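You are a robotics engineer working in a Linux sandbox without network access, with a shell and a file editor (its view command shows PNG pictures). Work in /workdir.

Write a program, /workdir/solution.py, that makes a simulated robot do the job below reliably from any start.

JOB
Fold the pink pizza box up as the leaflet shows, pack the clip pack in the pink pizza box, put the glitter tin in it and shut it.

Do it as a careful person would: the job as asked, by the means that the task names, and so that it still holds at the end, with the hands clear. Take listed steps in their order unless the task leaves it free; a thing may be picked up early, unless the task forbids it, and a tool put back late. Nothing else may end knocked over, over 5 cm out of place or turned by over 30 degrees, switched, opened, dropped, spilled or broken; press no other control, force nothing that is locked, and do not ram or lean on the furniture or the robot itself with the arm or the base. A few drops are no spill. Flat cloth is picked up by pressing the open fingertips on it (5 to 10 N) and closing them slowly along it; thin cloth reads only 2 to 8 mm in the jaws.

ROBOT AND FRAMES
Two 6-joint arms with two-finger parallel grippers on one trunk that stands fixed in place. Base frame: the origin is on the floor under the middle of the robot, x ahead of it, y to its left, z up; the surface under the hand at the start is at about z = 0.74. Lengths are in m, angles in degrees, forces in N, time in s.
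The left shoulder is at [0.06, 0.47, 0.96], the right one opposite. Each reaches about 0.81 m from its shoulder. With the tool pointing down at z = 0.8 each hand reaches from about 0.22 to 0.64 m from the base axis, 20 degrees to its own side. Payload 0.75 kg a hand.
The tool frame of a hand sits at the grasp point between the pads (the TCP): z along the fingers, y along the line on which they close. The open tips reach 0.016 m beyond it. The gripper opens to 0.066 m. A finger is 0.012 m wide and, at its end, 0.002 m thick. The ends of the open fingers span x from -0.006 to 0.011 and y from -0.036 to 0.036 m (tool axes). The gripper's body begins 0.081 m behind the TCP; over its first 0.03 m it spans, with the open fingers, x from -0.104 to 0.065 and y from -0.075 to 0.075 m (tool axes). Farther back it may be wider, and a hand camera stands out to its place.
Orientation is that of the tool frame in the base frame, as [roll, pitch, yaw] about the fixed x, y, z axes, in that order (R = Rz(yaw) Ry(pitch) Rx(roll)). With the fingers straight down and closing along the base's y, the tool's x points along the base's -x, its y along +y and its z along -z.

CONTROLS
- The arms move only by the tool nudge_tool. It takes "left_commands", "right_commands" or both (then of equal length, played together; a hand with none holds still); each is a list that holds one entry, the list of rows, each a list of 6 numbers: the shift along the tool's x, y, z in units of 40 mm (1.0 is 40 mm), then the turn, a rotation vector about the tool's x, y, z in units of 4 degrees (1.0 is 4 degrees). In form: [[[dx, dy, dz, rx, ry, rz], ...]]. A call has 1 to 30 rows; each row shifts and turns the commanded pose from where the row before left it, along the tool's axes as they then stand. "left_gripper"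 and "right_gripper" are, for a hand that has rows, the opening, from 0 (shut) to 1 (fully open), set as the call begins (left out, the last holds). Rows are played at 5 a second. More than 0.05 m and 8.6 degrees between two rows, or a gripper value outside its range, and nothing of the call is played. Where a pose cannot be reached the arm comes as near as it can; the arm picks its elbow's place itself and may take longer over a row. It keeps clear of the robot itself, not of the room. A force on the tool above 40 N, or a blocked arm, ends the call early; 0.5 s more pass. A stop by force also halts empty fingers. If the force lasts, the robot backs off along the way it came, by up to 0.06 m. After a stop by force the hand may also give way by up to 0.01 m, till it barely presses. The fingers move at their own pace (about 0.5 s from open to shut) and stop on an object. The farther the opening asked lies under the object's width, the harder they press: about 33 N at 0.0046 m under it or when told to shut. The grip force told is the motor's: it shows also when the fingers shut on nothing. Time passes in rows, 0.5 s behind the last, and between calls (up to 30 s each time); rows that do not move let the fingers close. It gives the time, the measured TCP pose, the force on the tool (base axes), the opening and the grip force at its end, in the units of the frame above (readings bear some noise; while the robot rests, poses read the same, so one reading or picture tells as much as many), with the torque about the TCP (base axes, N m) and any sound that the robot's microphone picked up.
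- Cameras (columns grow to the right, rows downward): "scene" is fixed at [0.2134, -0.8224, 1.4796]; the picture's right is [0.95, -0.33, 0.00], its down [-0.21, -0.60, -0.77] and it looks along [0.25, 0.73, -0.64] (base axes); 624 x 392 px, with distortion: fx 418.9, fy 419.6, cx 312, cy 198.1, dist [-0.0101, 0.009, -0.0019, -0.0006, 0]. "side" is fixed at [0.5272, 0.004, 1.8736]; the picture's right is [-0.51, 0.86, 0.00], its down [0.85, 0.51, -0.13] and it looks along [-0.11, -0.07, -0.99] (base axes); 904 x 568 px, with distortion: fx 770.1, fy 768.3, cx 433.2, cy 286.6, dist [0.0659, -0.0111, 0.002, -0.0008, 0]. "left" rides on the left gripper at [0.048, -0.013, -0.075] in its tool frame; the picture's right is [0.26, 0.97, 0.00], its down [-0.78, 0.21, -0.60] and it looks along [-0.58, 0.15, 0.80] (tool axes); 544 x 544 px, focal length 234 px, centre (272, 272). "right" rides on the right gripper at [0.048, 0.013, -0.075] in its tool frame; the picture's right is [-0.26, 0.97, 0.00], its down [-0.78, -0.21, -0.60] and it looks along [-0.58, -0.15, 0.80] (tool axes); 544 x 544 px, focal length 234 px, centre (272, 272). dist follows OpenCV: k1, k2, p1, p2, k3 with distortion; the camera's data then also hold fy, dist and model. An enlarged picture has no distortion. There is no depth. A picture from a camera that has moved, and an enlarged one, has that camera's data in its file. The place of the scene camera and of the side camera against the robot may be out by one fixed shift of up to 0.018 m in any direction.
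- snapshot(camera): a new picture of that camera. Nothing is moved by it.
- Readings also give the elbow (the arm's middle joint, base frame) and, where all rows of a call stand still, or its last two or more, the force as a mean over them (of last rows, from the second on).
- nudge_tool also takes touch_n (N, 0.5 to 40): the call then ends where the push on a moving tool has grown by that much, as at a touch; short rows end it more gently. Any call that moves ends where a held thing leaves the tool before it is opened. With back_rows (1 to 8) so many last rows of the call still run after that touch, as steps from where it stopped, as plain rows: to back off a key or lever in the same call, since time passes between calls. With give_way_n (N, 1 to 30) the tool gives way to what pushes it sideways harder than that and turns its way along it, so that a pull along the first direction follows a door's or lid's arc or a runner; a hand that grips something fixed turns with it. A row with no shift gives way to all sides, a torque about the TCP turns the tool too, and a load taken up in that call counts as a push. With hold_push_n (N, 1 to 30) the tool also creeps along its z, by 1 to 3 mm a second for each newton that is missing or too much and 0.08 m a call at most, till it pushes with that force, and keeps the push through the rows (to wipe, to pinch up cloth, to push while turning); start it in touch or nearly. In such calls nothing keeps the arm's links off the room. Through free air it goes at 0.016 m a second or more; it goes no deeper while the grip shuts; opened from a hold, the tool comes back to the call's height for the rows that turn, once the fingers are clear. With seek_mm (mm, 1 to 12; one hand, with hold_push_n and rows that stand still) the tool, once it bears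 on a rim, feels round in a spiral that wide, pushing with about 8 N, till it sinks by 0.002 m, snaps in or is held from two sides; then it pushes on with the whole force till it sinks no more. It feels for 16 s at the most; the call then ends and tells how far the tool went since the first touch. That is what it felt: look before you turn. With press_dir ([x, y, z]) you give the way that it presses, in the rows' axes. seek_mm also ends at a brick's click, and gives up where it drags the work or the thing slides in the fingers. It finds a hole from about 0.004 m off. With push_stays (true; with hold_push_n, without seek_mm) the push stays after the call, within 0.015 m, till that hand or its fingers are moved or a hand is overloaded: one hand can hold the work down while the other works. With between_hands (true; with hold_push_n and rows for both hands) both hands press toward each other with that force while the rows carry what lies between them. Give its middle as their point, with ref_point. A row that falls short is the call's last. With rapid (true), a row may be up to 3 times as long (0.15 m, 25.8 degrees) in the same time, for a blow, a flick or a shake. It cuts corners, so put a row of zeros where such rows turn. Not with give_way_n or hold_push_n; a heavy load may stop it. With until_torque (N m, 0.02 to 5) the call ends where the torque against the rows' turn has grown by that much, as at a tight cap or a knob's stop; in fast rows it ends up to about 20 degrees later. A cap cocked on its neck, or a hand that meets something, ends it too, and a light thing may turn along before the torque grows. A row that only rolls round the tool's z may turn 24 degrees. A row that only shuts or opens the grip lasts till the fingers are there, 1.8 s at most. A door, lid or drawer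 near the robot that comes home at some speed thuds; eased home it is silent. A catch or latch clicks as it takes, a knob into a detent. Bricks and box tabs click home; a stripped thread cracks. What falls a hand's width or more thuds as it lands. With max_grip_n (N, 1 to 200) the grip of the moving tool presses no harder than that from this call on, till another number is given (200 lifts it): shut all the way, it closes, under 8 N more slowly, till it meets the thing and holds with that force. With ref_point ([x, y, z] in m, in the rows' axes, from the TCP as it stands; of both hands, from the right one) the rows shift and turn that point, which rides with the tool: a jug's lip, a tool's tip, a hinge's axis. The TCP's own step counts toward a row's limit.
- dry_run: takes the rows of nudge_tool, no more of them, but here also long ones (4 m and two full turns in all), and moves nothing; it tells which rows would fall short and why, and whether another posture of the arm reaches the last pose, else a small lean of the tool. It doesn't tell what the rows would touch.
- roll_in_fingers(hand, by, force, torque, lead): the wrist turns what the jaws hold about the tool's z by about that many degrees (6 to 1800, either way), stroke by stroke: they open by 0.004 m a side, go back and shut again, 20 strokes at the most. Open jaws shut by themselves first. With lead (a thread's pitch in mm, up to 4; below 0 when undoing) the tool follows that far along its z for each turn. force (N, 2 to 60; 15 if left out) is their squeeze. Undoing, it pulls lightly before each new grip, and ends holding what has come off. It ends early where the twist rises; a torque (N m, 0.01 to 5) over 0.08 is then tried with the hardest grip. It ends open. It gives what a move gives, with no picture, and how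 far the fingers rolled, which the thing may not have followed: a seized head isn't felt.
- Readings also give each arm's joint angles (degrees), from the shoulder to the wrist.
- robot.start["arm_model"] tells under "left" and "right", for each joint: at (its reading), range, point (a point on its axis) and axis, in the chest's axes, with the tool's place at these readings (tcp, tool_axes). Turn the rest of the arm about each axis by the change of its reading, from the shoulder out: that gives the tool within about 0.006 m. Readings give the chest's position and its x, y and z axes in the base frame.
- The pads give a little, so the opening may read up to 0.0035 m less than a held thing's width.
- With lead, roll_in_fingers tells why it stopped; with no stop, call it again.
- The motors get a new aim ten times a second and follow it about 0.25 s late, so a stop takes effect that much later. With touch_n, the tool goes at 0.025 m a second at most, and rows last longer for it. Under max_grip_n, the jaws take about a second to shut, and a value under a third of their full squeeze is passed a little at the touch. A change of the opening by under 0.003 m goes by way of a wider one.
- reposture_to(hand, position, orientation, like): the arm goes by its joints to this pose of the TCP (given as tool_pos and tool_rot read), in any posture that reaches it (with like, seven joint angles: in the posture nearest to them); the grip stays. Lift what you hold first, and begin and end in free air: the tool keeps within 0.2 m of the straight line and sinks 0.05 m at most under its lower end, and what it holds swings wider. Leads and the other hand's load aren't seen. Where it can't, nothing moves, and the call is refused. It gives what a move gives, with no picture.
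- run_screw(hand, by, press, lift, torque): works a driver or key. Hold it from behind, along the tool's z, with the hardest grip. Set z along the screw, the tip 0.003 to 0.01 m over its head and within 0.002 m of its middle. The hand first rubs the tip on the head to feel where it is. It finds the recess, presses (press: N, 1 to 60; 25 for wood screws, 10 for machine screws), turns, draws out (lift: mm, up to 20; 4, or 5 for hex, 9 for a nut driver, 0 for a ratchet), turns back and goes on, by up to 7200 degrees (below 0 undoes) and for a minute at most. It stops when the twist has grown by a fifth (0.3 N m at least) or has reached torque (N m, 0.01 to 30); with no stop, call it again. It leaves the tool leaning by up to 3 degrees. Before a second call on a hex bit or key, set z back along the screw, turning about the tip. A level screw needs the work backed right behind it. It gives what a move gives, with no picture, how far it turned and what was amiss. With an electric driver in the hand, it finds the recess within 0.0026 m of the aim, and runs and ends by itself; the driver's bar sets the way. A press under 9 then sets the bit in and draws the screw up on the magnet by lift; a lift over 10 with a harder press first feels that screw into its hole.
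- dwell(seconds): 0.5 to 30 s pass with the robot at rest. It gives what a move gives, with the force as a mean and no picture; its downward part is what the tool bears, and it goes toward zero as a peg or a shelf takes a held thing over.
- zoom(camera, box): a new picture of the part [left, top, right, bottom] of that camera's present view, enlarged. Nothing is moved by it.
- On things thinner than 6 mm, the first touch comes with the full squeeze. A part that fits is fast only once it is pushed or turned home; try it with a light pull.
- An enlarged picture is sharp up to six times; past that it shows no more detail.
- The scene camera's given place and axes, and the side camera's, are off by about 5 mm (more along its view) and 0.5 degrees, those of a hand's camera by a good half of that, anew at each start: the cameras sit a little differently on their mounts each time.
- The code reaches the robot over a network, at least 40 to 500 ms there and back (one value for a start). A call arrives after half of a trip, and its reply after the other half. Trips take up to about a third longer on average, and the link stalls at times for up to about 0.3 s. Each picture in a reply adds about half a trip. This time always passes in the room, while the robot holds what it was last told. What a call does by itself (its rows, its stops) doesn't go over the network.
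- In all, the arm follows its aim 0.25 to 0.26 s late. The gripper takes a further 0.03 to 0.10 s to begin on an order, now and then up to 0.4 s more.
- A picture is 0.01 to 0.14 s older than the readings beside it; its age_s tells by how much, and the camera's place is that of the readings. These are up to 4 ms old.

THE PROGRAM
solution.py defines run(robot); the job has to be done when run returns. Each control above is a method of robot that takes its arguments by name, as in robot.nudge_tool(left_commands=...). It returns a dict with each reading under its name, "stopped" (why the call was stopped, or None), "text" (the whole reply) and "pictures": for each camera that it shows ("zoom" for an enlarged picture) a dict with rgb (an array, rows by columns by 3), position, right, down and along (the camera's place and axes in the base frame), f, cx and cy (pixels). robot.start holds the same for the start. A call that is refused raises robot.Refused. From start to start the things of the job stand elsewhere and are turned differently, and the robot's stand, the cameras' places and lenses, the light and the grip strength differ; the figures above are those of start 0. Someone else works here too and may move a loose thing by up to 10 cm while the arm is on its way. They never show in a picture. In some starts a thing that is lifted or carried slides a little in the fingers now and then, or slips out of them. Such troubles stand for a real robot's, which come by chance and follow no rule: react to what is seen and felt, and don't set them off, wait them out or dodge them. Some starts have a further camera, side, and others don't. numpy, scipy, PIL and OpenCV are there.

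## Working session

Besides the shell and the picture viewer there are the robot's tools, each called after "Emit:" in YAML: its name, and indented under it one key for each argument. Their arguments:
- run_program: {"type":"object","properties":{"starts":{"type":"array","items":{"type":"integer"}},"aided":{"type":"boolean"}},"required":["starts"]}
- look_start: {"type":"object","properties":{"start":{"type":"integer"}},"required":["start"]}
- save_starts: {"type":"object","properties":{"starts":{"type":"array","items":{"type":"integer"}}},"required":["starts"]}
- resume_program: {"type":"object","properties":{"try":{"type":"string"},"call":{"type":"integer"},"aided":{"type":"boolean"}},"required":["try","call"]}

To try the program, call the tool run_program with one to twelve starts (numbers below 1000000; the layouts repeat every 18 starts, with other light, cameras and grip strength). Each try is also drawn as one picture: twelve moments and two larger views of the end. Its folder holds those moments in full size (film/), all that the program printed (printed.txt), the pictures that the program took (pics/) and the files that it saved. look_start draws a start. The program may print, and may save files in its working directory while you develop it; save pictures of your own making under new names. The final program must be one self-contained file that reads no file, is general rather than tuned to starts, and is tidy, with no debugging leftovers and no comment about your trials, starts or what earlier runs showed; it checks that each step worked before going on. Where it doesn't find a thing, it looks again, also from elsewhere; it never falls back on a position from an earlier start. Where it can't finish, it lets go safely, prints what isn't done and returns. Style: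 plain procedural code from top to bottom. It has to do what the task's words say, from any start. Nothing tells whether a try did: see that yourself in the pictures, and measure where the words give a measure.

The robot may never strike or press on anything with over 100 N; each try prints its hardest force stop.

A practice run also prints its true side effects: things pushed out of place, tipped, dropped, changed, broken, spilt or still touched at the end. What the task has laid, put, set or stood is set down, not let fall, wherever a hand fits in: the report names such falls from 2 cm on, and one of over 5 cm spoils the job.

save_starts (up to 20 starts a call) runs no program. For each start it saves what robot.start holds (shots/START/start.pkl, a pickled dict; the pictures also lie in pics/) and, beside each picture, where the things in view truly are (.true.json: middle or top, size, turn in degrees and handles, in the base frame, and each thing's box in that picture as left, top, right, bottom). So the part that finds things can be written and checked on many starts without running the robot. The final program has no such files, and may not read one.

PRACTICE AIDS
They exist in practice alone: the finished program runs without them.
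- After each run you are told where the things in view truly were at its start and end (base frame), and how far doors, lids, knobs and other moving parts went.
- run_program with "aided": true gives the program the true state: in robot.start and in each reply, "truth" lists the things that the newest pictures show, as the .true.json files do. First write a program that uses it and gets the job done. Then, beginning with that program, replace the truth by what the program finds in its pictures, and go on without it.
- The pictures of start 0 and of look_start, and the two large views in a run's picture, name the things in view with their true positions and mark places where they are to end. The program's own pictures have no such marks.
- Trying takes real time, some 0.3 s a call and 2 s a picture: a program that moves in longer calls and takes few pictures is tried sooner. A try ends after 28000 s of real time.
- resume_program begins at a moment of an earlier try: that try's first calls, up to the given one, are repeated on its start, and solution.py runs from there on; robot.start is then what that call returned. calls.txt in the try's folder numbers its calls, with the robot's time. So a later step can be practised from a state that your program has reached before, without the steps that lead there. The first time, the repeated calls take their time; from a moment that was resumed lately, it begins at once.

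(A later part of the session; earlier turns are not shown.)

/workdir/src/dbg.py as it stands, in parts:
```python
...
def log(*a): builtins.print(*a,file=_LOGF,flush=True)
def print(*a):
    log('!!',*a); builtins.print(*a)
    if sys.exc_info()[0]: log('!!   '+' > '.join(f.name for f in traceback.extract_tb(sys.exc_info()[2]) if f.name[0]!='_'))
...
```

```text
truly, parts that move: pink pizza box right side turns from 90 (shut) to 0 (open) degrees: 0 at the start, 0 to 154 on the way, 89.5 at the end; pink pizza box back wall turns from 90 (shut) to 0 (open) degrees: -0 at the start, -0.3 to 90.6 on the way, 90 at the end; pink pizza box front wall turns from 90 (shut) to 0 (open) degrees: -0 at the start, -0.7 to 90.7 on the way, 89.5 at the end; pink pizza box left side turns from 90 (shut) to 0 (open) degrees: 0 at the start, 0 to 146.7 on the way, 89.6 at the end; pink pizza box right back ear turns from 90 (shut) to 0 (open) degrees: 0 at the start, -53.1 to 172 on the way, 89.7 at the end; pink pizza box wall top turns from 90 (shut) to 0 (open) degrees: -0 at the start, -0.4 to 98.5 on the way, 83.3 at the end; pink pizza box right front ear turns from 90 (shut) to 0 (open) degrees: -0 at the start, -53.1 to 171.9 on the way, 89.6 at the end; pink pizza box inner wall turns from 90 (shut) to 0 (open) degrees: 0 at the start, 0 to 109.1 on the way, 95.8 at the end
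The box is folded, packed and shut.

start 204: the program ran to its end; ended at 829 s after 527 calls; force stops 2, the hardest at 46 N; side effects: none; picture: runs/041_start204/film.png
truly, at the start (base frame, m): pink pizza box middle [0.311, -0.076, 0.741], turned -157.0 degrees; clip pack middle [0.344, 0.34, 0.754], turned 58.0 degrees; pink pizza box inside top [0.311, -0.077, 0.743], turned -157.0 degrees; glitter tin middle [0.445, 0.266, 0.754], turned 44.0 degrees; goods tray middle [0.388, 0.308, 0.745], turned 54.0 degrees; pink pizza box left side middle [0.427, -0.026, 0.741], turned to 0.0 degrees (shut 90.0, open 0.0); pink pizza box front wall middle [0.259, 0.045, 0.741], turned to -0.0 degrees (shut 90.0, open 0.0); pink pizza box left front ear middle [0.374, 0.096, 0.741], turned to -0.0 degrees (shut 90.0, open 0.0); pink pizza box wall top middle [0.248, 0.071, 0.741], turned to -0.0 degrees (shut 90.0, open 0.0); pink pizza box inner wall middle [0.237, 0.096, 0.741], turned to 0.0 degrees (shut 90.0, open 0.0); pink pizza box back wall middle [0.363, -0.196, 0.741], turned to -0.0 degrees (shut 90.0, open 0.0); pink pizza box left back ear middle [0.478, -0.146, 0.741], turned to 0.0 degrees (shut 90.0, open 0.0); pink pizza box right side middle [0.195, -0.125, 0.741], turned to 0.0 degrees (shut 90.0, open 0.0); pink pizza box right back ear middle [0.247, -0.245, 0.741], turned to 0.0 degrees (shut 90.0, open 0.0); box leaflet middle [0.649, -0.142, 0.873], turned -84.0 degrees; pink pizza box lid middle [0.412, -0.312, 0.741], turned to 0.0 degrees (shut 90.0, open 0.0)
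truly, at the end (base frame, m): pink pizza box middle [0.398, -0.096, 0.741], turned -178.0 degrees; clip pack middle [0.355, -0.08, 0.753], turned -179.0 degrees; pink pizza box inside top [0.398, -0.097, 0.743], turned -178.0 degrees; glitter tin middle [0.439, -0.059, 0.753], turned 122.0 degrees; goods tray middle [0.388, 0.308, 0.745], turned 54.0 degrees; pink pizza box wall top middle [0.394, 0.008, 0.791], turned to 81.0 degrees (shut 90.0, open 0.0); pink pizza box right front ear middle [0.322, 0.005, 0.766], turned to 89.6 degrees (shut 90.0, open 0.0); pink pizza box front wall middle [0.394, 0.011, 0.766], turned to 89.5 degrees (shut 90.0, open 0.0); pink pizza box lid flap middle [0.395, -0.001, 0.778], turned to 88.6 degrees (shut 90.0, open 0.0); pink pizza box inner wall middle [0.394, 0.004, 0.767], turned to 98.1 degrees (shut 90.0, open 0.0); pink pizza box right back ear middle [0.328, -0.202, 0.766], turned to 89.4 degrees (shut 90.0, open 0.0); pink pizza box back wall middle [0.402, -0.203, 0.766], turned to 87.2 degrees (shut 90.0, open 0.0); pink pizza box left front ear middle [0.467, 0.01, 0.766], turned to 89.6 degrees (shut 90.0, open 0.0); pink pizza box left back ear middle [0.476, -0.196, 0.766], turned to 89.4 degrees (shut 90.0, open 0.0); pink pizza box lid middle [0.399, -0.103, 0.794], turned to 90.5 degrees (shut 90.0, open 0.0); pink pizza box right lid wing middle [0.302, -0.103, 0.775], turned to 91.9 degrees (shut 90.0, open 0.0)
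truly, parts that move: pink pizza box left side turns from 90 (shut) to 0 (open) degrees: 0 at the start, 0 to 146 on the way, 89.5 at the end; pink pizza box front wall turns from 90 (shut) to 0 (open) degrees: -0 at the start, -0.3 to 90.6 on the way, 89.5 at the end; pink pizza box left front ear turns from 90 (shut) to 0 (open) degrees: -0 at the start, -20.6 to 168.7 on the way, 89.6 at the end; pink pizza box wall top turns from 90 (shut) to 0 (open) degrees: -0 at the start, -0.3 to 98.3 on the way, 81 at the end; pink pizza box inner wall turns from 90 (shut) to 0 (open) degrees: 0 at the start, 0 to 109.1 on the way, 98.1 at the end; pink pizza box back wall turns from 90 (shut) to 0 (open) degrees: -0 at the start, -0.4 to 90.6 on the way, 87.2 at the end; pink pizza box left back ear turns from 90 (shut) to 0 (open) degrees: 0 at the start, -20.8 to 171.2 on the way, 89.4 at the end; pink pizza box right side turns from 90 (shut) to 0 (open) degrees: 0 at the start, 0 to 161.1 on the way, 89.8 at the end
The box is folded, packed and shut.

start 205: the program ran to its end; ended at 927 s after 568 calls; force stops 2, the hardest at 40 N; side effects: none; picture: runs/041_start205/film.png
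truly, at the start (base frame, m): pink pizza box middle [0.302, -0.176, 0.741], turned -171.0 degrees; clip pack middle [0.33, 0.13, 0.754], turned -154.0 degrees; pink pizza box inside top [0.302, -0.178, 0.743], turned -171.0 degrees; glitter tin middle [0.283, 0.245, 0.754], turned -168.0 degrees; pink pizza box left back ear middle [0.446, -0.286, 0.741], turned to 0.0 degrees (shut 90.0, open 0.0); pink pizza box left side middle [0.426, -0.157, 0.741], turned to 0.0 degrees (shut 90.0, open 0.0); pink pizza box back wall middle [0.322, -0.306, 0.741], turned to -0.0 degrees (shut 90.0, open 0.0); goods tray middle [0.309, 0.181, 0.745], turned -158.0 degrees; pink pizza box inner wall middle [0.273, 0.008, 0.741], turned to 0.0 degrees (shut 90.0, open 0.0); pink pizza box wall top middle [0.277, -0.019, 0.741], turned to -0.0 degrees (shut 90.0, open 0.0); pink pizza box left lid wing middle [0.456, -0.416, 0.741], turned to 0.0 degrees (shut 90.0, open 0.0); pink pizza box left front ear middle [0.406, -0.026, 0.741], turned to -0.0 degrees (shut 90.0, open 0.0); pink pizza box lid middle [0.341, -0.431, 0.741], turned to 0.0 degrees (shut 90.0, open 0.0); pink pizza box front wall middle [0.282, -0.046, 0.741], turned to -0.0 degrees (shut 90.0, open 0.0); pink pizza box right back ear middle [0.197, -0.325, 0.741], turned to 0.0 degrees (shut 90.0, open 0.0); pink pizza box right side middle [0.177, -0.195, 0.741], turned to 0.0 degrees (shut 90.0, open 0.0)
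truly, at the end (base frame, m): pink pizza box middle [0.395, -0.094, 0.741], turned -178.0 degrees; clip pack middle [0.351, -0.082, 0.753], turned -178.0 degrees; pink pizza box inside top [0.395, -0.096, 0.743], turned -178.0 degrees; glitter tin middle [0.438, -0.059, 0.753], turned -90.0 degrees; goods tray middle [0.309, 0.181, 0.745], turned -158.0 degrees; pink pizza box wall top middle [0.391, 0.009, 0.791], turned to 81.5 degrees (shut 90.0, open 0.0); pink pizza box front wall middle [0.391, 0.012, 0.766], turned to 89.5 degrees (shut 90.0, open 0.0); pink pizza box inner wall middle [0.391, 0.005, 0.767], turned to 97.6 degrees (shut 90.0, open 0.0); pink pizza box right back ear middle [0.325, -0.2, 0.766], turned to 90.4 degrees (shut 90.0, open 0.0); pink pizza box lid flap middle [0.391, 0.002, 0.764], turned to 89.0 degrees (shut 90.0, open 0.0); pink pizza box back wall middle [0.4, -0.201, 0.766], turned to 90.5 degrees (shut 90.0, open 0.0); pink pizza box left front ear middle [0.463, 0.012, 0.766], turned to 89.6 degrees (shut 90.0, open 0.0); pink pizza box left back ear middle [0.474, -0.195, 0.766], turned to 90.0 degrees (shut 90.0, open 0.0); pink pizza box lid middle [0.395, -0.099, 0.787], turned to 91.4 degrees (shut 90.0, open 0.0); pink pizza box right side middle [0.294, -0.099, 0.766], turned to 89.4 degrees (shut 90.0, open 0.0); pink pizza box right lid wing middle [0.298, -0.1, 0.768], turned to 88.7 degrees (shut 90.0, open 0.0)
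truly, parts that move: pink pizza box left back ear turns from 90 (shut) to 0 (open) degrees: 0 at the start, -28 to 168.9 on the way, 90 at the end; pink pizza box left side turns from 90 (shut) to 0 (open) degrees: 0 at the start, 0 to 148 on the way, 89.4 at the end; pink pizza box back wall turns from 90 (shut) to 0 (open) degrees: -0 at the start, -0.6 to 90.6 on the way, 90.5 at the end; pink pizza box inner wall turns from 90 (shut) to 0 (open) degrees: 0 at the start, 0 to 109.4 on the way, 97.6 at the end; pink pizza box wall top turns from 90 (shut) to 0 (open) degrees: -0 at the start, -0.4 to 98 on the way, 81.5 at the end; pink pizza box left lid wing turns from 90 (shut) to 0 (open) degrees: 0 at the start, 0 to 171.6 on the way, 95.5 at the end; pink pizza box left front ear turns from 90 (shut) to 0 (open) degrees: -0 at the start, -27.8 to 168.1 on the way, 89.6 at the end; pink pizza box lid turns from 90 (shut) to 0 (open) degrees: 0 at the start, -1.8 to 91.4 on the way, 91.4 at the end
Setback at the inner wall and its tabs: the left hand has no hold on the front.
The box is folded, packed and shut.

start 206: the program ran to its end; ended at 868 s after 536 calls; force stops 1, the hardest at 42 N; side effects: none; picture: runs/041_start206/film.png
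truly, at the start (base frame, m): pink pizza box middle [0.28, -0.071, 0.741], turned -169.0 degrees; clip pack middle [0.404, 0.321, 0.754], turned -70.0 degrees; pink pizza box inside top [0.281, -0.073, 0.743], turned -169.0 degrees; glitter tin middle [0.284, 0.286, 0.754], turned -84.0 degrees; pink pizza box left side middle [0.404, -0.047, 0.741], turned to 0.0 degrees (shut 90.0, open 0.0); pink pizza box back wall middle [0.305, -0.2, 0.741], turned to -0.0 degrees (shut 90.0, open 0.0); pink pizza box left back ear middle [0.429, -0.175, 0.741], turned to 0.0 degrees (shut 90.0, open 0.0); pink pizza box front wall middle [0.255, 0.058, 0.741], turned to -0.0 degrees (shut 90.0, open 0.0); pink pizza box left front ear middle [0.379, 0.083, 0.741], turned to -0.0 degrees (shut 90.0, open 0.0); pink pizza box right side middle [0.156, -0.095, 0.741], turned to 0.0 degrees (shut 90.0, open 0.0); pink pizza box wall top middle [0.25, 0.085, 0.741], turned to -0.0 degrees (shut 90.0, open 0.0); pink pizza box right back ear middle [0.181, -0.223, 0.741], turned to 0.0 degrees (shut 90.0, open 0.0); pink pizza box inner wall middle [0.245, 0.112, 0.741], turned to 0.0 degrees (shut 90.0, open 0.0); box leaflet middle [0.638, -0.066, 0.873], turned -80.0 degrees; goods tray middle [0.351, 0.306, 0.745], turned -74.0 degrees; pink pizza box lid middle [0.329, -0.324, 0.741], turned to 0.0 degrees (shut 90.0, open 0.0)
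truly, at the end (base frame, m): pink pizza box middle [0.396, -0.091, 0.741], turned -178.0 degrees; clip pack middle [0.352, -0.076, 0.753], turned 1.0 degrees; glitter tin middle [0.439, -0.057, 0.753], turned -7.0 degrees; goods tray middle [0.351, 0.306, 0.745], turned -74.0 degrees; pink pizza box wall top middle [0.392, 0.012, 0.791], turned to 80.8 degrees (shut 90.0, open 0.0); pink pizza box front wall middle [0.392, 0.016, 0.766], turned to 89.5 degrees (shut 90.0, open 0.0); pink pizza box lid flap middle [0.393, 0.004, 0.777], turned to 88.5 degrees (shut 90.0, open 0.0); pink pizza box right back ear middle [0.326, -0.198, 0.766], turned to 89.5 degrees (shut 90.0, open 0.0); pink pizza box inner wall middle [0.392, 0.008, 0.768], turned to 98.2 degrees (shut 90.0, open 0.0); pink pizza box back wall middle [0.401, -0.199, 0.766], turned to 87.3 degrees (shut 90.0, open 0.0); pink pizza box left front ear middle [0.465, 0.015, 0.766], turned to 89.6 degrees (shut 90.0, open 0.0); pink pizza box left back ear middle [0.475, -0.192, 0.766], turned to 89.4 degrees (shut 90.0, open 0.0); pink pizza box lid middle [0.397, -0.098, 0.794], turned to 90.7 degrees (shut 90.0, open 0.0); pink pizza box right lid wing middle [0.3, -0.098, 0.775], turned to 90.7 degrees (shut 90.0, open 0.0); pink pizza box right side middle [0.295, -0.095, 0.766], turned to 89.5 degrees (shut 90.0, open 0.0); pink pizza box left lid wing middle [0.494, -0.091, 0.775], turned to 88.6 degrees (shut 90.0, open 0.0)
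truly, parts that move: pink pizza box left side turns from 90 (shut) to 0 (open) degrees: 0 at the start, 0 to 149.2 on the way, 89.5 at the end; pink pizza box back wall turns from 90 (shut) to 0 (open) degrees: -0 at the start, -0.2 to 90.6 on the way, 87.3 at the end; pink pizza box left back ear turns from 90 (shut) to 0 (open) degrees: 0 at the start, -29 to 165.8 on the way, 89.4 at the end; pink pizza box front wall turns from 90 (shut) to 0 (open) degrees: -0 at the start, -0.3 to 90.6 on the way, 89.5 at the end; pink pizza box left front ear turns from 90 (shut) to 0 (open) degrees: -0 at the start, -28.5 to 167.2 on the way, 89.6 at the end; pink pizza box right side turns from 90 (shut) to 0 (open) degrees: 0 at the start, -0.3 to 151.7 on the way, 89.5 at the end; pink pizza box wall top turns from 90 (shut) to 0 (open) degrees: -0 at the start, -0.4 to 97.9 on the way, 80.8 at the end; pink pizza box right back ear turns from 90 (shut) to 0 (open) degrees: 0 at the start, -49 to 172 on the way, 89.5 at the end
The box is folded, packed and shut.

start 208: the program ran to its end; ended at 862 s after 529 calls; force stops 2, the hardest at 40 N; side effects: none; picture: runs/041_start208/film.png
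truly, at the start (base frame, m): pink pizza box middle [0.344, -0.058, 0.741], turned -166.0 degrees; clip pack middle [0.417, 0.264, 0.754], turned -103.0 degrees; pink pizza box inside top [0.344, -0.06, 0.743], turned -166.0 degrees; glitter tin middle [0.297, 0.3, 0.754], turned -117.0 degrees; goods tray middle [0.364, 0.28, 0.745], turned -107.0 degrees; pink pizza box back wall middle [0.377, -0.185, 0.741], turned to -0.0 degrees (shut 90.0, open 0.0); pink pizza box right side middle [0.222, -0.09, 0.741], turned to 0.0 degrees (shut 90.0, open 0.0); pink pizza box left side middle [0.466, -0.027, 0.741], turned to 0.0 degrees (shut 90.0, open 0.0); pink pizza box front wall middle [0.311, 0.069, 0.741], turned to -0.0 degrees (shut 90.0, open 0.0); pink pizza box wall top middle [0.304, 0.096, 0.741], turned to -0.0 degrees (shut 90.0, open 0.0); pink pizza box right back ear middle [0.254, -0.216, 0.741], turned to 0.0 degrees (shut 90.0, open 0.0); pink pizza box left back ear middle [0.498, -0.153, 0.741], turned to 0.0 degrees (shut 90.0, open 0.0); pink pizza box right front ear middle [0.189, 0.039, 0.741], turned to -0.0 degrees (shut 90.0, open 0.0); pink pizza box left front ear middle [0.433, 0.102, 0.741], turned to -0.0 degrees (shut 90.0, open 0.0); pink pizza box inner wall middle [0.297, 0.123, 0.741], turned to 0.0 degrees (shut 90.0, open 0.0); pink pizza box lid middle [0.408, -0.307, 0.741], turned to 0.0 degrees (shut 90.0, open 0.0)
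truly, at the end (base frame, m): pink pizza box middle [0.4, -0.093, 0.741], turned -178.0 degrees; clip pack middle [0.358, -0.08, 0.753], turned 2.0 degrees; glitter tin middle [0.441, -0.06, 0.753], turned -40.0 degrees; goods tray middle [0.364, 0.28, 0.745], turned -107.0 degrees; pink pizza box wall top middle [0.396, 0.011, 0.791], turned to 81.5 degrees (shut 90.0, open 0.0); pink pizza box right front ear middle [0.324, 0.008, 0.766], turned to 89.6 degrees (shut 90.0, open 0.0); pink pizza box front wall middle [0.396, 0.014, 0.766], turned to 89.5 degrees (shut 90.0, open 0.0); pink pizza box lid flap middle [0.397, 0.003, 0.778], turned to 88.6 degrees (shut 90.0, open 0.0); pink pizza box inner wall middle [0.396, 0.007, 0.767], turned to 97.6 degrees (shut 90.0, open 0.0); pink pizza box right back ear middle [0.33, -0.199, 0.766], turned to 89.4 degrees (shut 90.0, open 0.0); pink pizza box back wall middle [0.404, -0.2, 0.766], turned to 87.3 degrees (shut 90.0, open 0.0); pink pizza box left front ear middle [0.468, 0.013, 0.766], turned to 89.6 degrees (shut 90.0, open 0.0); pink pizza box left back ear middle [0.478, -0.193, 0.766], turned to 89.4 degrees (shut 90.0, open 0.0); pink pizza box lid middle [0.4, -0.1, 0.794], turned to 90.6 degrees (shut 90.0, open 0.0); pink pizza box right lid wing middle [0.304, -0.099, 0.775], turned to 91.0 degrees (shut 90.0, open 0.0); pink pizza box right side middle [0.298, -0.096, 0.766], turned to 89.8 degrees (shut 90.0, open 0.0)
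truly, parts that move: pink pizza box back wall turns from 90 (shut) to 0 (open) degrees: -0 at the start, -0.2 to 90.6 on the way, 87.3 at the end; pink pizza box right side turns from 90 (shut) to 0 (open) degrees: 0 at the start, 0 to 158 on the way, 89.8 at the end; pink pizza box left side turns from 90 (shut) to 0 (open) degrees: 0 at the start, 0 to 148 on the way, 90.4 at the end; pink pizza box front wall turns from 90 (shut) to 0 (open) degrees: -0 at the start, -0.6 to 90.6 on the way, 89.5 at the end; pink pizza box wall top turns from 90 (shut) to 0 (open) degrees: -0 at the start, -0.4 to 97.9 on the way, 81.5 at the end; pink pizza box right back ear turns from 90 (shut) to 0 (open) degrees: 0 at the start, -67 to 171.1 on the way, 89.4 at the end; pink pizza box left back ear turns from 90 (shut) to 0 (open) degrees: 0 at the start, -26.3 to 172 on the way, 89.4 at the end; pink pizza box right front ear turns from 90 (shut) to 0 (open) degrees: -0 at the start, -67 to 172 on the way, 89.6 at the end
The box is folded, packed and shut.

start 211: the program ran to its end; ended at 836 s after 518 calls; force stops 1, the hardest at 40 N; side effects: none; picture: runs/041_start211/film.png
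truly, at the start (base frame, m): pink pizza box middle [0.315, -0.177, 0.741], turned -169.0 degrees; clip pack middle [0.421, 0.137, 0.754], turned -143.0 degrees; pink pizza box inside top [0.315, -0.178, 0.743], turned -169.0 degrees; glitter tin middle [0.352, 0.241, 0.754], turned -157.0 degrees; goods tray middle [0.391, 0.182, 0.745], turned -147.0 degrees; pink pizza box front wall middle [0.289, -0.048, 0.741], turned to -0.0 degrees (shut 90.0, open 0.0); pink pizza box wall top middle [0.284, -0.021, 0.741], turned to -0.0 degrees (shut 90.0, open 0.0); pink pizza box left side middle [0.438, -0.152, 0.741], turned to 0.0 degrees (shut 90.0, open 0.0); pink pizza box left front ear middle [0.412, -0.022, 0.741], turned to -0.0 degrees (shut 90.0, open 0.0); pink pizza box inner wall middle [0.278, 0.006, 0.741], turned to 0.0 degrees (shut 90.0, open 0.0); pink pizza box right side middle [0.191, -0.201, 0.741], turned to 0.0 degrees (shut 90.0, open 0.0); pink pizza box back wall middle [0.341, -0.305, 0.741], turned to -0.0 degrees (shut 90.0, open 0.0); pink pizza box left back ear middle [0.464, -0.28, 0.741], turned to 0.0 degrees (shut 90.0, open 0.0); pink pizza box right back ear middle [0.217, -0.33, 0.741], turned to 0.0 degrees (shut 90.0, open 0.0); pink pizza box lid middle [0.365, -0.429, 0.741], turned to 0.0 degrees (shut 90.0, open 0.0); pink pizza box left lid wing middle [0.48, -0.409, 0.741], turned to 0.0 degrees (shut 90.0, open 0.0)
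truly, at the end (base frame, m): pink pizza box middle [0.393, -0.084, 0.741], turned -179.0 degrees; clip pack middle [0.349, -0.064, 0.753], turned 1.0 degrees; pink pizza box inside top [0.393, -0.085, 0.743], turned -179.0 degrees; glitter tin middle [0.434, -0.047, 0.753], turned -80.0 degrees; goods tray middle [0.391, 0.182, 0.745], turned -147.0 degrees; pink pizza box wall top middle [0.391, 0.02, 0.791], turned to 84.3 degrees (shut 90.0, open 0.0); pink pizza box front wall middle [0.391, 0.023, 0.766], turned to 89.4 degrees (shut 90.0, open 0.0); pink pizza box inner wall middle [0.391, 0.016, 0.767], turned to 94.9 degrees (shut 90.0, open 0.0); pink pizza box lid flap middle [0.391, 0.013, 0.764], turned to 89.0 degrees (shut 90.0, open 0.0); pink pizza box right back ear middle [0.321, -0.189, 0.766], turned to 90.0 degrees (shut 90.0, open 0.0); pink pizza box left front ear middle [0.463, 0.021, 0.766], turned to 89.6 degrees (shut 90.0, open 0.0); pink pizza box back wall middle [0.396, -0.19, 0.766], turned to 90.4 degrees (shut 90.0, open 0.0); pink pizza box left back ear middle [0.47, -0.185, 0.766], turned to 90.0 degrees (shut 90.0, open 0.0); pink pizza box lid middle [0.393, -0.088, 0.787], turned to 91.3 degrees (shut 90.0, open 0.0); pink pizza box right side middle [0.291, -0.086, 0.766], turned to 89.4 degrees (shut 90.0, open 0.0); pink pizza box right lid wing middle [0.297, -0.088, 0.768], turned to 91.9 degrees (shut 90.0, open 0.0)
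truly, parts that move: pink pizza box front wall turns from 90 (shut) to 0 (open) degrees: -0 at the start, -0.8 to 90.8 on the way, 89.4 at the end; pink pizza box wall top turns from 90 (shut) to 0 (open) degrees: -0 at the start, -0.3 to 98 on the way, 84.3 at the end; pink pizza box left side turns from 90 (shut) to 0 (open) degrees: 0 at the start, 0 to 145.5 on the way, 89.4 at the end; pink pizza box left front ear turns from 90 (shut) to 0 (open) degrees: -0 at the start, -21.5 to 166.4 on the way, 89.6 at the end; pink pizza box inner wall turns from 90 (shut) to 0 (open) degrees: 0 at the start, 0 to 110.7 on the way, 94.9 at the end; pink pizza box right side turns from 90 (shut) to 0 (open) degrees: 0 at the start, 0 to 152.8 on the way, 89.4 at the end; pink pizza box back wall turns from 90 (shut) to 0 (open) degrees: -0 at the start, -0.5 to 90.6 on the way, 90.4 at the end; pink pizza box left back ear turns from 90 (shut) to 0 (open) degrees: 0 at the start, -21.8 to 171.8 on the way, 90 at the end
The box is folded, packed and shut.

start 213: the program ran to its end; ended at 670 s after 359 calls; force stops 2, the hardest at 45 N; side effects: none; picture: runs/041_start213/film.png
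truly, at the start (base frame, m): pink pizza box middle [0.416, -0.099, 0.741], turned 167.0 degrees; clip pack middle [0.368, 0.289, 0.754], turned 97.0 degrees; pink pizza box inside top [0.416, -0.1, 0.743], turned 167.0 degrees; glitter tin middle [0.493, 0.296, 0.754], turned 83.0 degrees; pink pizza box right side middle [0.293, -0.07, 0.741], turned to 0.0 degrees (shut 90.0, open 0.0); pink pizza box right front ear middle [0.323, 0.059, 0.741], turned to -0.0 degrees (shut 90.0, open 0.0); pink pizza box front wall middle [0.446, 0.029, 0.741], turned to -0.0 degrees (shut 90.0, open 0.0); pink pizza box right back ear middle [0.264, -0.198, 0.741], turned to 0.0 degrees (shut 90.0, open 0.0); pink pizza box back wall middle [0.387, -0.227, 0.741], turned to -0.0 degrees (shut 90.0, open 0.0); pink pizza box wall top middle [0.452, 0.056, 0.741], turned to -0.0 degrees (shut 90.0, open 0.0); goods tray middle [0.423, 0.292, 0.745], turned 93.0 degrees; pink pizza box inner wall middle [0.458, 0.083, 0.741], turned to 0.0 degrees (shut 90.0, open 0.0); pink pizza box left side middle [0.539, -0.127, 0.741], turned to 0.0 degrees (shut 90.0, open 0.0); pink pizza box left front ear middle [0.569, 0.002, 0.741], turned to -0.0 degrees (shut 90.0, open 0.0); pink pizza box left back ear middle [0.51, -0.254, 0.741], turned to 0.0 degrees (shut 90.0, open 0.0); pink pizza box right lid wing middle [0.244, -0.327, 0.741], turned to 0.0 degrees (shut 90.0, open 0.0)
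truly, at the end (base frame, m): pink pizza box middle [0.334, -0.113, 0.741], turned 178.0 degrees; clip pack middle [0.368, 0.289, 0.754], turned 97.0 degrees; pink pizza box inside top [0.334, -0.114, 0.743], turned 178.0 degrees; glitter tin middle [0.493, 0.296, 0.754], turned 83.0 degrees; pink pizza box lid middle [0.325, -0.37, 0.742], turned to -0.0 degrees (shut 90.0, open 0.0); pink pizza box lid flap middle [0.321, -0.491, 0.742], turned to 0.0 degrees (shut 90.0, open 0.0); pink pizza box right lid wing middle [0.209, -0.369, 0.742], turned to 0.2 degrees (shut 90.0, open 0.0); pink pizza box left lid wing middle [0.441, -0.377, 0.742], turned to 0.1 degrees (shut 90.0, open 0.0); pink pizza box wall top middle [0.338, 0.023, 0.784], turned to 32.7 degrees (shut 90.0, open 0.0); goods tray middle [0.423, 0.292, 0.745], turned 93.0 degrees; pink pizza box inner wall middle [0.337, 0.004, 0.801], turned to 59.9 degrees (shut 90.0, open 0.0); pink pizza box back wall middle [0.329, -0.244, 0.742], turned to 0.0 degrees (shut 90.0, open 0.0); pink pizza box right back ear middle [0.217, -0.238, 0.765], turned to -18.3 degrees (shut 90.0, open 0.0); pink pizza box front wall middle [0.338, 0.009, 0.761], turned to 53.0 degrees (shut 90.0, open 0.0); pink pizza box left back ear middle [0.437, -0.247, 0.765], turned to -0.7 degrees (shut 90.0, open 0.0); pink pizza box right front ear middle [0.263, -0.007, 0.768], turned to 89.4 degrees (shut 90.0, open 0.0)
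truly, parts that move: pink pizza box right side turns from 90 (shut) to 0 (open) degrees: 0 at the start, 0 to 153.1 on the way, 85.4 at the end; pink pizza box right front ear turns from 90 (shut) to 0 (open) degrees: -0 at the start, -43.2 to 172 on the way, 89.4 at the end; pink pizza box front wall turns from 90 (shut) to 0 (open) degrees: -0 at the start, -0.7 to 92.8 on the way, 53 at the end; pink pizza box right back ear turns from 90 (shut) to 0 (open) degrees: 0 at the start, -43.6 to 0.1 on the way, -18.3 at the end; pink pizza box back wall turns from 90 (shut) to 0 (open) degrees: -0 at the start, -0 to 0.3 on the way, 0 at the end; pink pizza box wall top turns from 90 (shut) to 0 (open) degrees: -0 at the start, -0.4 to 96.9 on the way, 32.7 at the end; pink pizza box inner wall turns from 90 (shut) to 0 (open) degrees: 0 at the start, 0 to 103.9 on the way, 59.9 at the end; pink pizza box left side turns from 90 (shut) to 0 (open) degrees: 0 at the start, 0 to 137.5 on the way, 75.4 at the end
Setback at the inner wall and its tabs: the inner wall does not go down.
Setback at the inner wall and its tabs: the left hand has no hold on the front.
Setback at the inner wall and its tabs: the inner wall does not go down.
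Setback at the inner wall and its tabs: the inner wall does not go down.
Not done: the inner wall and its tabs; the back ears; the lid's wings and flap; the back wall; packing the clip pack; putting in the glitter tin; shutting the lid.

start 214: the program ran to its end; ended at 965 s after 637 calls; force stops 6, the hardest at 46 N; side effects: none; picture: runs/041_start214/film.png
truly, at the start (base frame, m): pink pizza box middle [0.259, -0.037, 0.741], turned 179.0 degrees; clip pack middle [0.476, 0.237, 0.754], turned -119.0 degrees; pink pizza box inside top [0.259, -0.039, 0.743], turned 179.0 degrees; glitter tin middle [0.372, 0.306, 0.754], turned -133.0 degrees; pink pizza box left side middle [0.385, -0.04, 0.741], turned to 0.0 degrees (shut 90.0, open 0.0); pink pizza box left back ear middle [0.383, -0.17, 0.741], turned to 0.0 degrees (shut 90.0, open 0.0); goods tray middle [0.43, 0.267, 0.745], turned -123.0 degrees; pink pizza box left front ear middle [0.387, 0.093, 0.741], turned to -0.0 degrees (shut 90.0, open 0.0); pink pizza box back wall middle [0.257, -0.169, 0.741], turned to -0.0 degrees (shut 90.0, open 0.0); pink pizza box front wall middle [0.261, 0.094, 0.741], turned to -0.0 degrees (shut 90.0, open 0.0); pink pizza box wall top middle [0.262, 0.122, 0.741], turned to -0.0 degrees (shut 90.0, open 0.0); pink pizza box inner wall middle [0.262, 0.149, 0.741], turned to 0.0 degrees (shut 90.0, open 0.0); pink pizza box left lid wing middle [0.371, -0.3, 0.741], turned to 0.0 degrees (shut 90.0, open 0.0); pink pizza box lid middle [0.255, -0.295, 0.741], turned to 0.0 degrees (shut 90.0, open 0.0); box leaflet middle [0.695, -0.137, 0.873], turned -84.0 degrees
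truly, at the end (base frame, m): pink pizza box middle [0.389, -0.097, 0.741], turned -176.0 degrees; clip pack middle [0.343, -0.089, 0.753], turned -176.0 degrees; glitter tin middle [0.424, -0.059, 0.753], turned -55.0 degrees; goods tray middle [0.43, 0.267, 0.745], turned -123.0 degrees; pink pizza box wall top middle [0.382, 0.007, 0.791], turned to 82.1 degrees (shut 90.0, open 0.0); pink pizza box right front ear middle [0.31, 0.002, 0.766], turned to 89.6 degrees (shut 90.0, open 0.0); pink pizza box front wall middle [0.382, 0.01, 0.766], turned to 89.5 degrees (shut 90.0, open 0.0); pink pizza box inner wall middle [0.382, 0.003, 0.767], turned to 97.0 degrees (shut 90.0, open 0.0); pink pizza box right back ear middle [0.321, -0.204, 0.766], turned to 90.1 degrees (shut 90.0, open 0.0); pink pizza box lid flap middle [0.382, -0.001, 0.764], turned to 89.0 degrees (shut 90.0, open 0.0); pink pizza box back wall middle [0.395, -0.203, 0.766], turned to 90.5 degrees (shut 90.0, open 0.0); pink pizza box left front ear middle [0.454, 0.011, 0.766], turned to 89.6 degrees (shut 90.0, open 0.0); pink pizza box left back ear middle [0.469, -0.195, 0.766], turned to 90.4 degrees (shut 90.0, open 0.0); pink pizza box lid middle [0.389, -0.101, 0.787], turned to 91.4 degrees (shut 90.0, open 0.0); pink pizza box right side middle [0.287, -0.103, 0.766], turned to 89.4 degrees (shut 90.0, open 0.0); pink pizza box right lid wing middle [0.291, -0.105, 0.768], turned to 88.7 degrees (shut 90.0, open 0.0)
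truly, parts that move: pink pizza box left side turns from 90 (shut) to 0 (open) degrees: 0 at the start, 0 to 149 on the way, 89.4 at the end; pink pizza box left back ear turns from 90 (shut) to 0 (open) degrees: 0 at the start, -29.9 to 169.2 on the way, 90.4 at the end; pink pizza box left front ear turns from 90 (shut) to 0 (open) degrees: -0 at the start, -29.4 to 164.8 on the way, 89.6 at the end; pink pizza box back wall turns from 90 (shut) to 0 (open) degrees: -0 at the start, -0.7 to 90.6 on the way, 90.5 at the end; pink pizza box front wall turns from 90 (shut) to 0 (open) degrees: -0 at the start, -0.3 to 90.8 on the way, 89.5 at the end; pink pizza box wall top turns from 90 (shut) to 0 (open) degrees: -0 at the start, -0.4 to 97.3 on the way, 82.1 at the end; pink pizza box inner wall turns from 90 (shut) to 0 (open) degrees: 0 at the start, 0 to 110 on the way, 97 at the end; pink pizza box left lid wing turns from 90 (shut) to 0 (open) degrees: 0 at the start, 0 to 163.4 on the way, 87.9 at the end
The box is folded, packed and shut.

start 216: the program ran to its end; ended at 827 s after 555 calls; force stops 4, the hardest at 42 N; side effects: none; picture: runs/041_start216/film.png
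truly, at the start (base frame, m): pink pizza box middle [0.438, -0.091, 0.741], turned -156.0 degrees; clip pack middle [0.485, 0.324, 0.754], turned -71.0 degrees; pink pizza box inside top [0.439, -0.092, 0.743], turned -156.0 degrees; glitter tin middle [0.364, 0.292, 0.754], turned -85.0 degrees; goods tray middle [0.431, 0.31, 0.745], turned -75.0 degrees; pink pizza box right side middle [0.323, -0.142, 0.741], turned to 0.0 degrees (shut 90.0, open 0.0); pink pizza box right front ear middle [0.269, -0.021, 0.741], turned to -0.0 degrees (shut 90.0, open 0.0); pink pizza box front wall middle [0.384, 0.029, 0.741], turned to -0.0 degrees (shut 90.0, open 0.0); pink pizza box wall top middle [0.373, 0.054, 0.741], turned to -0.0 degrees (shut 90.0, open 0.0); pink pizza box inner wall middle [0.362, 0.079, 0.741], turned to 0.0 degrees (shut 90.0, open 0.0); pink pizza box left front ear middle [0.499, 0.082, 0.741], turned to -0.0 degrees (shut 90.0, open 0.0); pink pizza box right back ear middle [0.376, -0.262, 0.741], turned to 0.0 degrees (shut 90.0, open 0.0); pink pizza box back wall middle [0.492, -0.211, 0.741], turned to -0.0 degrees (shut 90.0, open 0.0); pink pizza box left side middle [0.553, -0.039, 0.741], turned to 0.0 degrees (shut 90.0, open 0.0); pink pizza box left back ear middle [0.606, -0.159, 0.741], turned to 0.0 degrees (shut 90.0, open 0.0); pink pizza box right lid wing middle [0.438, -0.376, 0.741], turned to 0.0 degrees (shut 90.0, open 0.0)
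truly, at the end (base frame, m): pink pizza box middle [0.397, -0.087, 0.741], turned -178.0 degrees; clip pack middle [0.353, -0.072, 0.753], turned 2.0 degrees; pink pizza box inside top [0.397, -0.088, 0.743], turned -178.0 degrees; glitter tin middle [0.436, -0.05, 0.753], turned -7.0 degrees; goods tray middle [0.431, 0.31, 0.745], turned -75.0 degrees; pink pizza box wall top middle [0.393, 0.017, 0.791], turned to 85.0 degrees (shut 90.0, open 0.0); pink pizza box right front ear middle [0.321, 0.014, 0.766], turned to 89.6 degrees (shut 90.0, open 0.0); pink pizza box front wall middle [0.393, 0.02, 0.766], turned to 89.4 degrees (shut 90.0, open 0.0); pink pizza box inner wall middle [0.393, 0.013, 0.767], turned to 94.1 degrees (shut 90.0, open 0.0); pink pizza box lid flap middle [0.393, 0.01, 0.764], turned to 89.0 degrees (shut 90.0, open 0.0); pink pizza box right back ear middle [0.327, -0.193, 0.766], turned to 90.0 degrees (shut 90.0, open 0.0); pink pizza box back wall middle [0.401, -0.193, 0.766], turned to 90.5 degrees (shut 90.0, open 0.0); pink pizza box left front ear middle [0.466, 0.02, 0.766], turned to 89.6 degrees (shut 90.0, open 0.0); pink pizza box left back ear middle [0.475, -0.187, 0.766], turned to 90.0 degrees (shut 90.0, open 0.0); pink pizza box lid middle [0.397, -0.091, 0.787], turned to 91.3 degrees (shut 90.0, open 0.0); pink pizza box right side middle [0.296, -0.091, 0.766], turned to 89.6 degrees (shut 90.0, open 0.0)
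truly, parts that move: pink pizza box right side turns from 90 (shut) to 0 (open) degrees: 0 at the start, 0 to 148.6 on the way, 89.6 at the end; pink pizza box right front ear turns from 90 (shut) to 0 (open) degrees: -0 at the start, -32.7 to 172 on the way, 89.6 at the end; pink pizza box front wall turns from 90 (shut) to 0 (open) degrees: -0 at the start, -0.6 to 90.6 on the way, 89.4 at the end; pink pizza box wall top turns from 90 (shut) to 0 (open) degrees: -0 at the start, -0.5 to 98.5 on the way, 85 at the end; pink pizza box inner wall turns from 90 (shut) to 0 (open) degrees: 0 at the start, 0 to 110.2 on the way, 94.1 at the end; pink pizza box left front ear turns from 90 (shut) to 0 (open) degrees: -0 at the start, -36.1 to 166.2 on the way, 89.6 at the end; pink pizza box right back ear turns from 90 (shut) to 0 (open) degrees: 0 at the start, -33.3 to 171.6 on the way, 90 at the end; pink pizza box back wall turns from 90 (shut) to 0 (open) degrees: -0 at the start, -0.6 to 90.6 on the way, 90.5 at the end
The box is folded, packed and shut.

start 217: the program ran to its end; ended at 949 s after 552 calls; force stops 2, the hardest at 41 N; side effects: none; picture: runs/041_start217/film.png
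truly, at the start (base frame, m): pink pizza box middle [0.286, -0.103, 0.741], turned 168.0 degrees; clip pack middle [0.366, 0.236, 0.754], turned 136.0 degrees; pink pizza box inside top [0.286, -0.105, 0.743], turned 168.0 degrees; glitter tin middle [0.459, 0.32, 0.754], turned 122.0 degrees; pink pizza box left side middle [0.41, -0.129, 0.741], turned to 0.0 degrees (shut 90.0, open 0.0); pink pizza box front wall middle [0.313, 0.025, 0.741], turned to -0.0 degrees (shut 90.0, open 0.0); pink pizza box left front ear middle [0.437, 0.0, 0.741], turned to -0.0 degrees (shut 90.0, open 0.0); pink pizza box back wall middle [0.259, -0.232, 0.741], turned to -0.0 degrees (shut 90.0, open 0.0); pink pizza box wall top middle [0.319, 0.053, 0.741], turned to -0.0 degrees (shut 90.0, open 0.0); pink pizza box left back ear middle [0.383, -0.257, 0.741], turned to 0.0 degrees (shut 90.0, open 0.0); pink pizza box right side middle [0.163, -0.077, 0.741], turned to 0.0 degrees (shut 90.0, open 0.0); pink pizza box inner wall middle [0.325, 0.079, 0.741], turned to 0.0 degrees (shut 90.0, open 0.0); pink pizza box right front ear middle [0.19, 0.052, 0.741], turned to -0.0 degrees (shut 90.0, open 0.0); box leaflet middle [0.676, -0.104, 0.873], turned -100.0 degrees; pink pizza box lid middle [0.233, -0.355, 0.741], turned to 0.0 degrees (shut 90.0, open 0.0); pink pizza box left lid wing middle [0.347, -0.382, 0.741], turned to 0.0 degrees (shut 90.0, open 0.0)
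truly, at the end (base frame, m): pink pizza box middle [0.39, -0.093, 0.741], turned -179.0 degrees; clip pack middle [0.346, -0.078, 0.753], turned -180.0 degrees; pink pizza box inside top [0.391, -0.094, 0.743], turned -179.0 degrees; glitter tin middle [0.459, 0.32, 0.754], turned 122.0 degrees; pink pizza box lid flap middle [0.397, -0.429, 0.858], turned to 75.8 degrees (shut 90.0, open 0.0); pink pizza box right lid wing middle [0.298, -0.336, 0.819], turned to 89.4 degrees (shut 90.0, open 0.0); pink pizza box lid middle [0.395, -0.338, 0.8], turned to -1.9 degrees (shut 90.0, open 0.0); pink pizza box left lid wing middle [0.491, -0.332, 0.819], turned to 93.0 degrees (shut 90.0, open 0.0); goods tray middle [0.406, 0.273, 0.745], turned 132.0 degrees; pink pizza box wall top middle [0.389, 0.011, 0.791], turned to 81.4 degrees (shut 90.0, open 0.0); pink pizza box right front ear middle [0.317, 0.009, 0.765], turned to 89.6 degrees (shut 90.0, open 0.0); pink pizza box front wall middle [0.388, 0.014, 0.766], turned to 89.5 degrees (shut 90.0, open 0.0); pink pizza box inner wall middle [0.389, 0.007, 0.767], turned to 97.6 degrees (shut 90.0, open 0.0); pink pizza box right back ear middle [0.319, -0.197, 0.765], turned to 89.3 degrees (shut 90.0, open 0.0); pink pizza box back wall middle [0.393, -0.222, 0.752], turned to 24.0 degrees (shut 90.0, open 0.0); pink pizza box left front ear middle [0.461, 0.012, 0.767], turned to 89.6 degrees (shut 90.0, open 0.0)
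truly, parts that move: pink pizza box left side turns from 90 (shut) to 0 (open) degrees: 0 at the start, 0 to 149.4 on the way, 88.9 at the end; pink pizza box front wall turns from 90 (shut) to 0 (open) degrees: -0 at the start, -0.3 to 90.6 on the way, 89.5 at the end; pink pizza box left front ear turns from 90 (shut) to 0 (open) degrees: -0 at the start, -30.3 to 167.9 on the way, 89.6 at the end; pink pizza box back wall turns from 90 (shut) to 0 (open) degrees: -0 at the start, -0.3 to 90.5 on the way, 24 at the end; pink pizza box wall top turns from 90 (shut) to 0 (open) degrees: -0 at the start, -0.4 to 97.9 on the way, 81.4 at the end; pink pizza box left back ear turns from 90 (shut) to 0 (open) degrees: 0 at the start, -30.9 to 164.8 on the way, 84.9 at the end; pink pizza box right side turns from 90 (shut) to 0 (open) degrees: 0 at the start, 0 to 158.7 on the way, 91 at the end; pink pizza box inner wall turns from 90 (shut) to 0 (open) degrees: 0 at the start, 0 to 109 on the way, 97.6 at the end
Setback at packing the clip pack: the clip pack is not found.
Setback at packing the clip pack: the clip pack is not found.
Setback at packing the clip pack: the clip pack is not found.
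Setback at packing the clip pack: the clip pack is not found.
Not done: packing the clip pack; putting in the glitter tin; shutting the lid.
```

```bash
cd /workdir; cat > tools/lid.py <<'E'
import re,glob,sys
for d in sorted(sum([glob.glob('runs/'+g) for g in sys.argv[1:]],[])):
    st={};snap=None;mx={}
    for l in open(d+'/log.txt'):
        if l.startswith(('SEEN','UNSEEN')): continue
        for k,v in re.findall(r' (\w+)=(-?\d+)',l): st[k]=int(v); mx[k]=max(mx.get(k,0),int(v))
        if l.startswith('CP glitter'): snap=dict(st)
    if snap: print(d[5:],'before',{k:snap.get(k) for k in ('flap','nw','fw','top','inner','near','far','back','lid','nbe','fbe')},'end',{k:st.get(k) for k in ('back','lid')})
E
python3 tools/lid.py '036*' '038*' '041*'; sed -n '/CP glitter/,$p' runs/041_start204/log.txt | cut -c1-170
```

```text
036_start0 before {'flap': 82, 'nw': 82, 'fw': 84, 'top': 82, 'inner': 96, 'near': 88, 'far': 88, 'back': 24, 'lid': -2, 'nbe': 89, 'fbe': 88} end {'back': 90, 'lid': 91}
036_start1 before {'flap': 80, 'nw': 95, 'fw': 98, 'top': 82, 'inner': 97, 'near': 89, 'far': 90, 'back': 24, 'lid': -2, 'nbe': 88, 'fbe': 87} end {'back': 88, 'lid': 91}
036_start13 before {'flap': 79, 'nw': 95, 'fw': 84, 'top': 82, 'inner': 97, 'near': 90, 'far': 89, 'back': 25, 'lid': 0, 'nbe': 88, 'fbe': 86} end {'back': 90, 'lid': 91}
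036_start15 before {'flap': 79, 'nw': 94, 'fw': 82, 'top': 82, 'inner': 97, 'near': 91, 'far': 90, 'back': 24, 'lid': -2, 'nbe': 87, 'fbe': 88} end {'back': 40, 'lid': 19}
038_start11 before {'flap': 79, 'nw': 91, 'fw': 89, 'top': 82, 'inner': 97, 'near': 89, 'far': 90, 'back': 23, 'lid': -2, 'nbe': 87, 'fbe': 87} end {'back': 91, 'lid': 91}
038_start12 before {'flap': 80, 'nw': 96, 'fw': 94, 'top': 82, 'inner': 98, 'near': 90, 'far': 89, 'back': 24, 'lid': -2, 'nbe': 90, 'fbe': 88} end {'back': 90, 'lid': 91}
038_start14 before {'flap': 78, 'nw': 91, 'fw': 100, 'top': 81, 'inner': 98, 'near': 92, 'far': 88, 'back': 23, 'lid': 0, 'nbe': 86, 'fbe': 88} end {'back': 91, 'lid': 91}
038_start16 before {'flap': 80, 'nw': 91, 'fw': 98, 'top': 85, 'inner': 94, 'near': 90, 'far': 88, 'back': 23, 'lid': -2, 'nbe': 88, 'fbe': 84} end {'back': 87, 'lid': 91}
038_start17 before {'flap': 79, 'nw': 94, 'fw': 96, 'top': 82, 'inner': 97, 'near': 89, 'far': 90, 'back': 24, 'lid': -2, 'nbe': 88, 'fbe': 88} end {'back': 90, 'lid': 91}
038_start2 before {'flap': 79, 'nw': 94, 'fw': 95, 'top': 82, 'inner': 98, 'near': 89, 'far': 90, 'back': 24, 'lid': -2, 'nbe': 89, 'fbe': 85} end {'back': 90, 'lid': 91}
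038_start3 before {'flap': 79, 'nw': 93, 'fw': 91, 'top': 83, 'inner': 96, 'near': 88, 'far': 88, 'back': 23, 'lid': -2, 'nbe': 88, 'fbe': 84} end {'back': 90, 'lid': 91}
038_start4 before {'flap': 80, 'nw': 95, 'fw': 92, 'top': 82, 'inner': 98, 'near': 88, 'far': 88, 'back': 24, 'lid': -2, 'nbe': 88, 'fbe': 86} end {'back': 90, 'lid': 91}
038_start5 before {'flap': 81, 'nw': 92, 'fw': 99, 'top': 83, 'inner': 96, 'near': 90, 'far': 90, 'back': 24, 'lid': -2, 'nbe': 87, 'fbe': 88} end {'back': 90, 'lid': 91}
038_start6 before {'flap': 83, 'nw': 83, 'fw': 95, 'top': 82, 'inner': 97, 'near': 90, 'far': 88, 'back': 24, 'lid': -2, 'nbe': 90, 'fbe': 88} end {'back': 38, 'lid': 18}
038_start9 before {'flap': 77, 'nw': 91, 'fw': 99, 'top': 82, 'inner': 97, 'near': 92, 'far': 90, 'back': 23, 'lid': -2, 'nbe': 86, 'fbe': 86} end {'back': 90, 'lid': 91}
041_start200 before {'flap': 76, 'nw': 88, 'fw': 91, 'top': 82, 'inner': 97, 'near': 91, 'far': 89, 'back': 23, 'lid': -2, 'nbe': 87, 'fbe': 86} end {'back': 91, 'lid': 91}
041_start201 before {'flap': 81, 'nw': 93, 'fw': 90, 'top': 82, 'inner': 97, 'near': 89, 'far': 91, 'back': 24, 'lid': -2, 'nbe': 90, 'fbe': 86} end {'back': 88, 'lid': 91}
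041_start203 before {'flap': 73, 'nw': 91, 'fw': 94, 'top': 84, 'inner': 96, 'near': 90, 'far': 90, 'back': 24, 'lid': -2, 'nbe': 90, 'fbe': 88} end {'back': 90, 'lid': 91}
041_start204 before {'flap': 80, 'nw': 93, 'fw': 91, 'top': 81, 'inner': 98, 'near': 89, 'far': 88, 'back': 24, 'lid': -2, 'nbe': 88, 'fbe': 88} end {'back': 87, 'lid': 91}
041_start205 before {'flap': 77, 'nw': 89, 'fw': 96, 'top': 81, 'inner': 98, 'near': 89, 'far': 90, 'back': 24, 'lid': -2, 'nbe': 90, 'fbe': 87} end {'back': 90, 'lid': 91}
041_start206 before {'flap': 79, 'nw': 91, 'fw': 89, 'top': 80, 'inner': 98, 'near': 89, 'far': 89, 'back': 24, 'lid': -2, 'nbe': 90, 'fbe': 85} end {'back': 87, 'lid': 91}
041_start208 before {'flap': 81, 'nw': 92, 'fw': 91, 'top': 82, 'inner': 98, 'near': 89, 'far': 91, 'back': 25, 'lid': -2, 'nbe': 88, 'fbe': 88} end {'back': 87, 'lid': 91}
041_start211 before {'flap': 79, 'nw': 92, 'fw': 91, 'top': 84, 'inner': 96, 'near': 89, 'far': 90, 'back': 24, 'lid': -2, 'nbe': 86, 'fbe': 88} end {'back': 90, 'lid': 91}
041_start214 before {'flap': 74, 'nw': 89, 'fw': 88, 'top': 82, 'inner': 97, 'near': 90, 'far': 90, 'back': 23, 'lid': -2, 'nbe': 87, 'fbe': 87} end {'back': 90, 'lid': 91}
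041_start216 before {'flap': 82, 'nw': 90, 'fw': 93, 'top': 85, 'inner': 94, 'near': 90, 'far': 89, 'back': 23, 'lid': -2, 'nbe': 88, 'fbe': 86} end {'back': 90, 'lid': 91}
CP glitter_tin 493 t777
rise n494 t779 l 35,48,156 e0,1,-2 F-0,-0,-1 w66.0  B392,-98,1
SEEN n496 l 196/200 P389,-97,1 d-2,1  0.4s
stand_on n498 t785 l 0,115,4 e0,-0,1 F-2,2,2 w66.1  B392,-98,1
stand_on n499 t786 l 1,115,4 e1,-0,0 F-4,8,17 w66.1  B392,-98,1
stand_on n500 t787 l 0,114,4 e0,-1,0 F-3,6,10 w66.1  B392,-98,1
rise n501 t788 r -87,-238,248 e-2,1,-2 F1,-0,-3 w65.6  B392,-98,1
shut_lid n503 t796 r 2,-118,75 e2,-3,0 F-2,-2,-1 w0.2 back=82 fbe=89 lid=2 B393,-96,1
shut_lid n504 t797 r 2,-102,74 e2,-3,-1 F-0,-4,-1 w0.2 back=90 fbe=90 lid=10 nbe=90 B393,-95,2
shut_lid n505 t798 r 3,-95,72 e3,-4,-0 F-1,-5,4 w0.2 lid=24 B394,-94,2
shut_lid n506 t799 r 3,-90,70 e3,-6,-2 F1,-5,1 w0.2 lid=36 B394,-94,2
shut_lid n507 t800 r 1,-70,76 e1,-5,-3 F1,-4,-2 w0.2 fbe=93 lid=52 nbe=93 B394,-91,2
shut_lid n508 t801 r 0,-38,84 e0,-3,-3 F-2,-4,2 w0.2 lid=63 B394,-92,2
shut_lid n509 t802 r -1,-3,90 e-1,-3,-3 F-3,-2,2 w0.2 lid=69 B394,-93,2
shut_lid n510 t804 r -1,35,95 e-1,-1,-3 F-3,-3,1 w0.2 lid=73 B394,-93,2
shut_lid n511 t805 l 1,140,48 e1,2,-2 F3,-3,-3 w66.0  B394,-93,2
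shut_lid n512 t806 l 1,140,70 e1,2,-2 F-1,-0,-2 w0.2 nbe=92 B394,-93,2
shut_lid n513 t808 l 4,96,69 e4,5,-3 F-3,4,1 w0.2 flap=113 nbe=90 B394,-93,2
shut_lid n514 t810 r 1,39,68 e1,-3,-4 F-2,-3,2 w0.2 back=88 flap=90 lid=88 B396,-101,2
shut_lid n515 t811 l 1,141,77 e1,1,-3 F3,-2,-2 w0.2  B396,-101,2
shut_lid n516 t812 r 1,48,51 e1,-6,-5 F-5,-7,15 w0.2 back=91 far=90 flap=89 lid=91 nbe=92 B398,-96,2
shut_lid n517 t814 r -1,53,72 e-1,-1,-3 F1,-0,-3 w0.2 back=87 nbe=89 B398,-96,2
rise n518 t815 l 1,140,107 e1,0,-3 F0,-0,-2 w0.2  B398,-96,2
rise n519 t816 r -1,54,108 e-1,0,-2 F0,0,-2 w0.2  B398,-96,2
rise n520 t818 r -1,54,206 e-1,1,-3 F1,0,-3 w0.2  B398,-96,2
rise n522 t821 l 1,141,156 e1,1,-2 F-0,1,-2 w0.2  B398,-96,2
open_jaws n524 t824 l -54,100,206 e-0,3,-12 F0,-1,-1 w65.8  B398,-96,2
SEEN n525 l 200/215 P395,-94,3 d-3,1 back=87 lid=91(90) flap=80(89) 1.6s
CP lid 525 t824
!! The box is folded, packed and shut.
```

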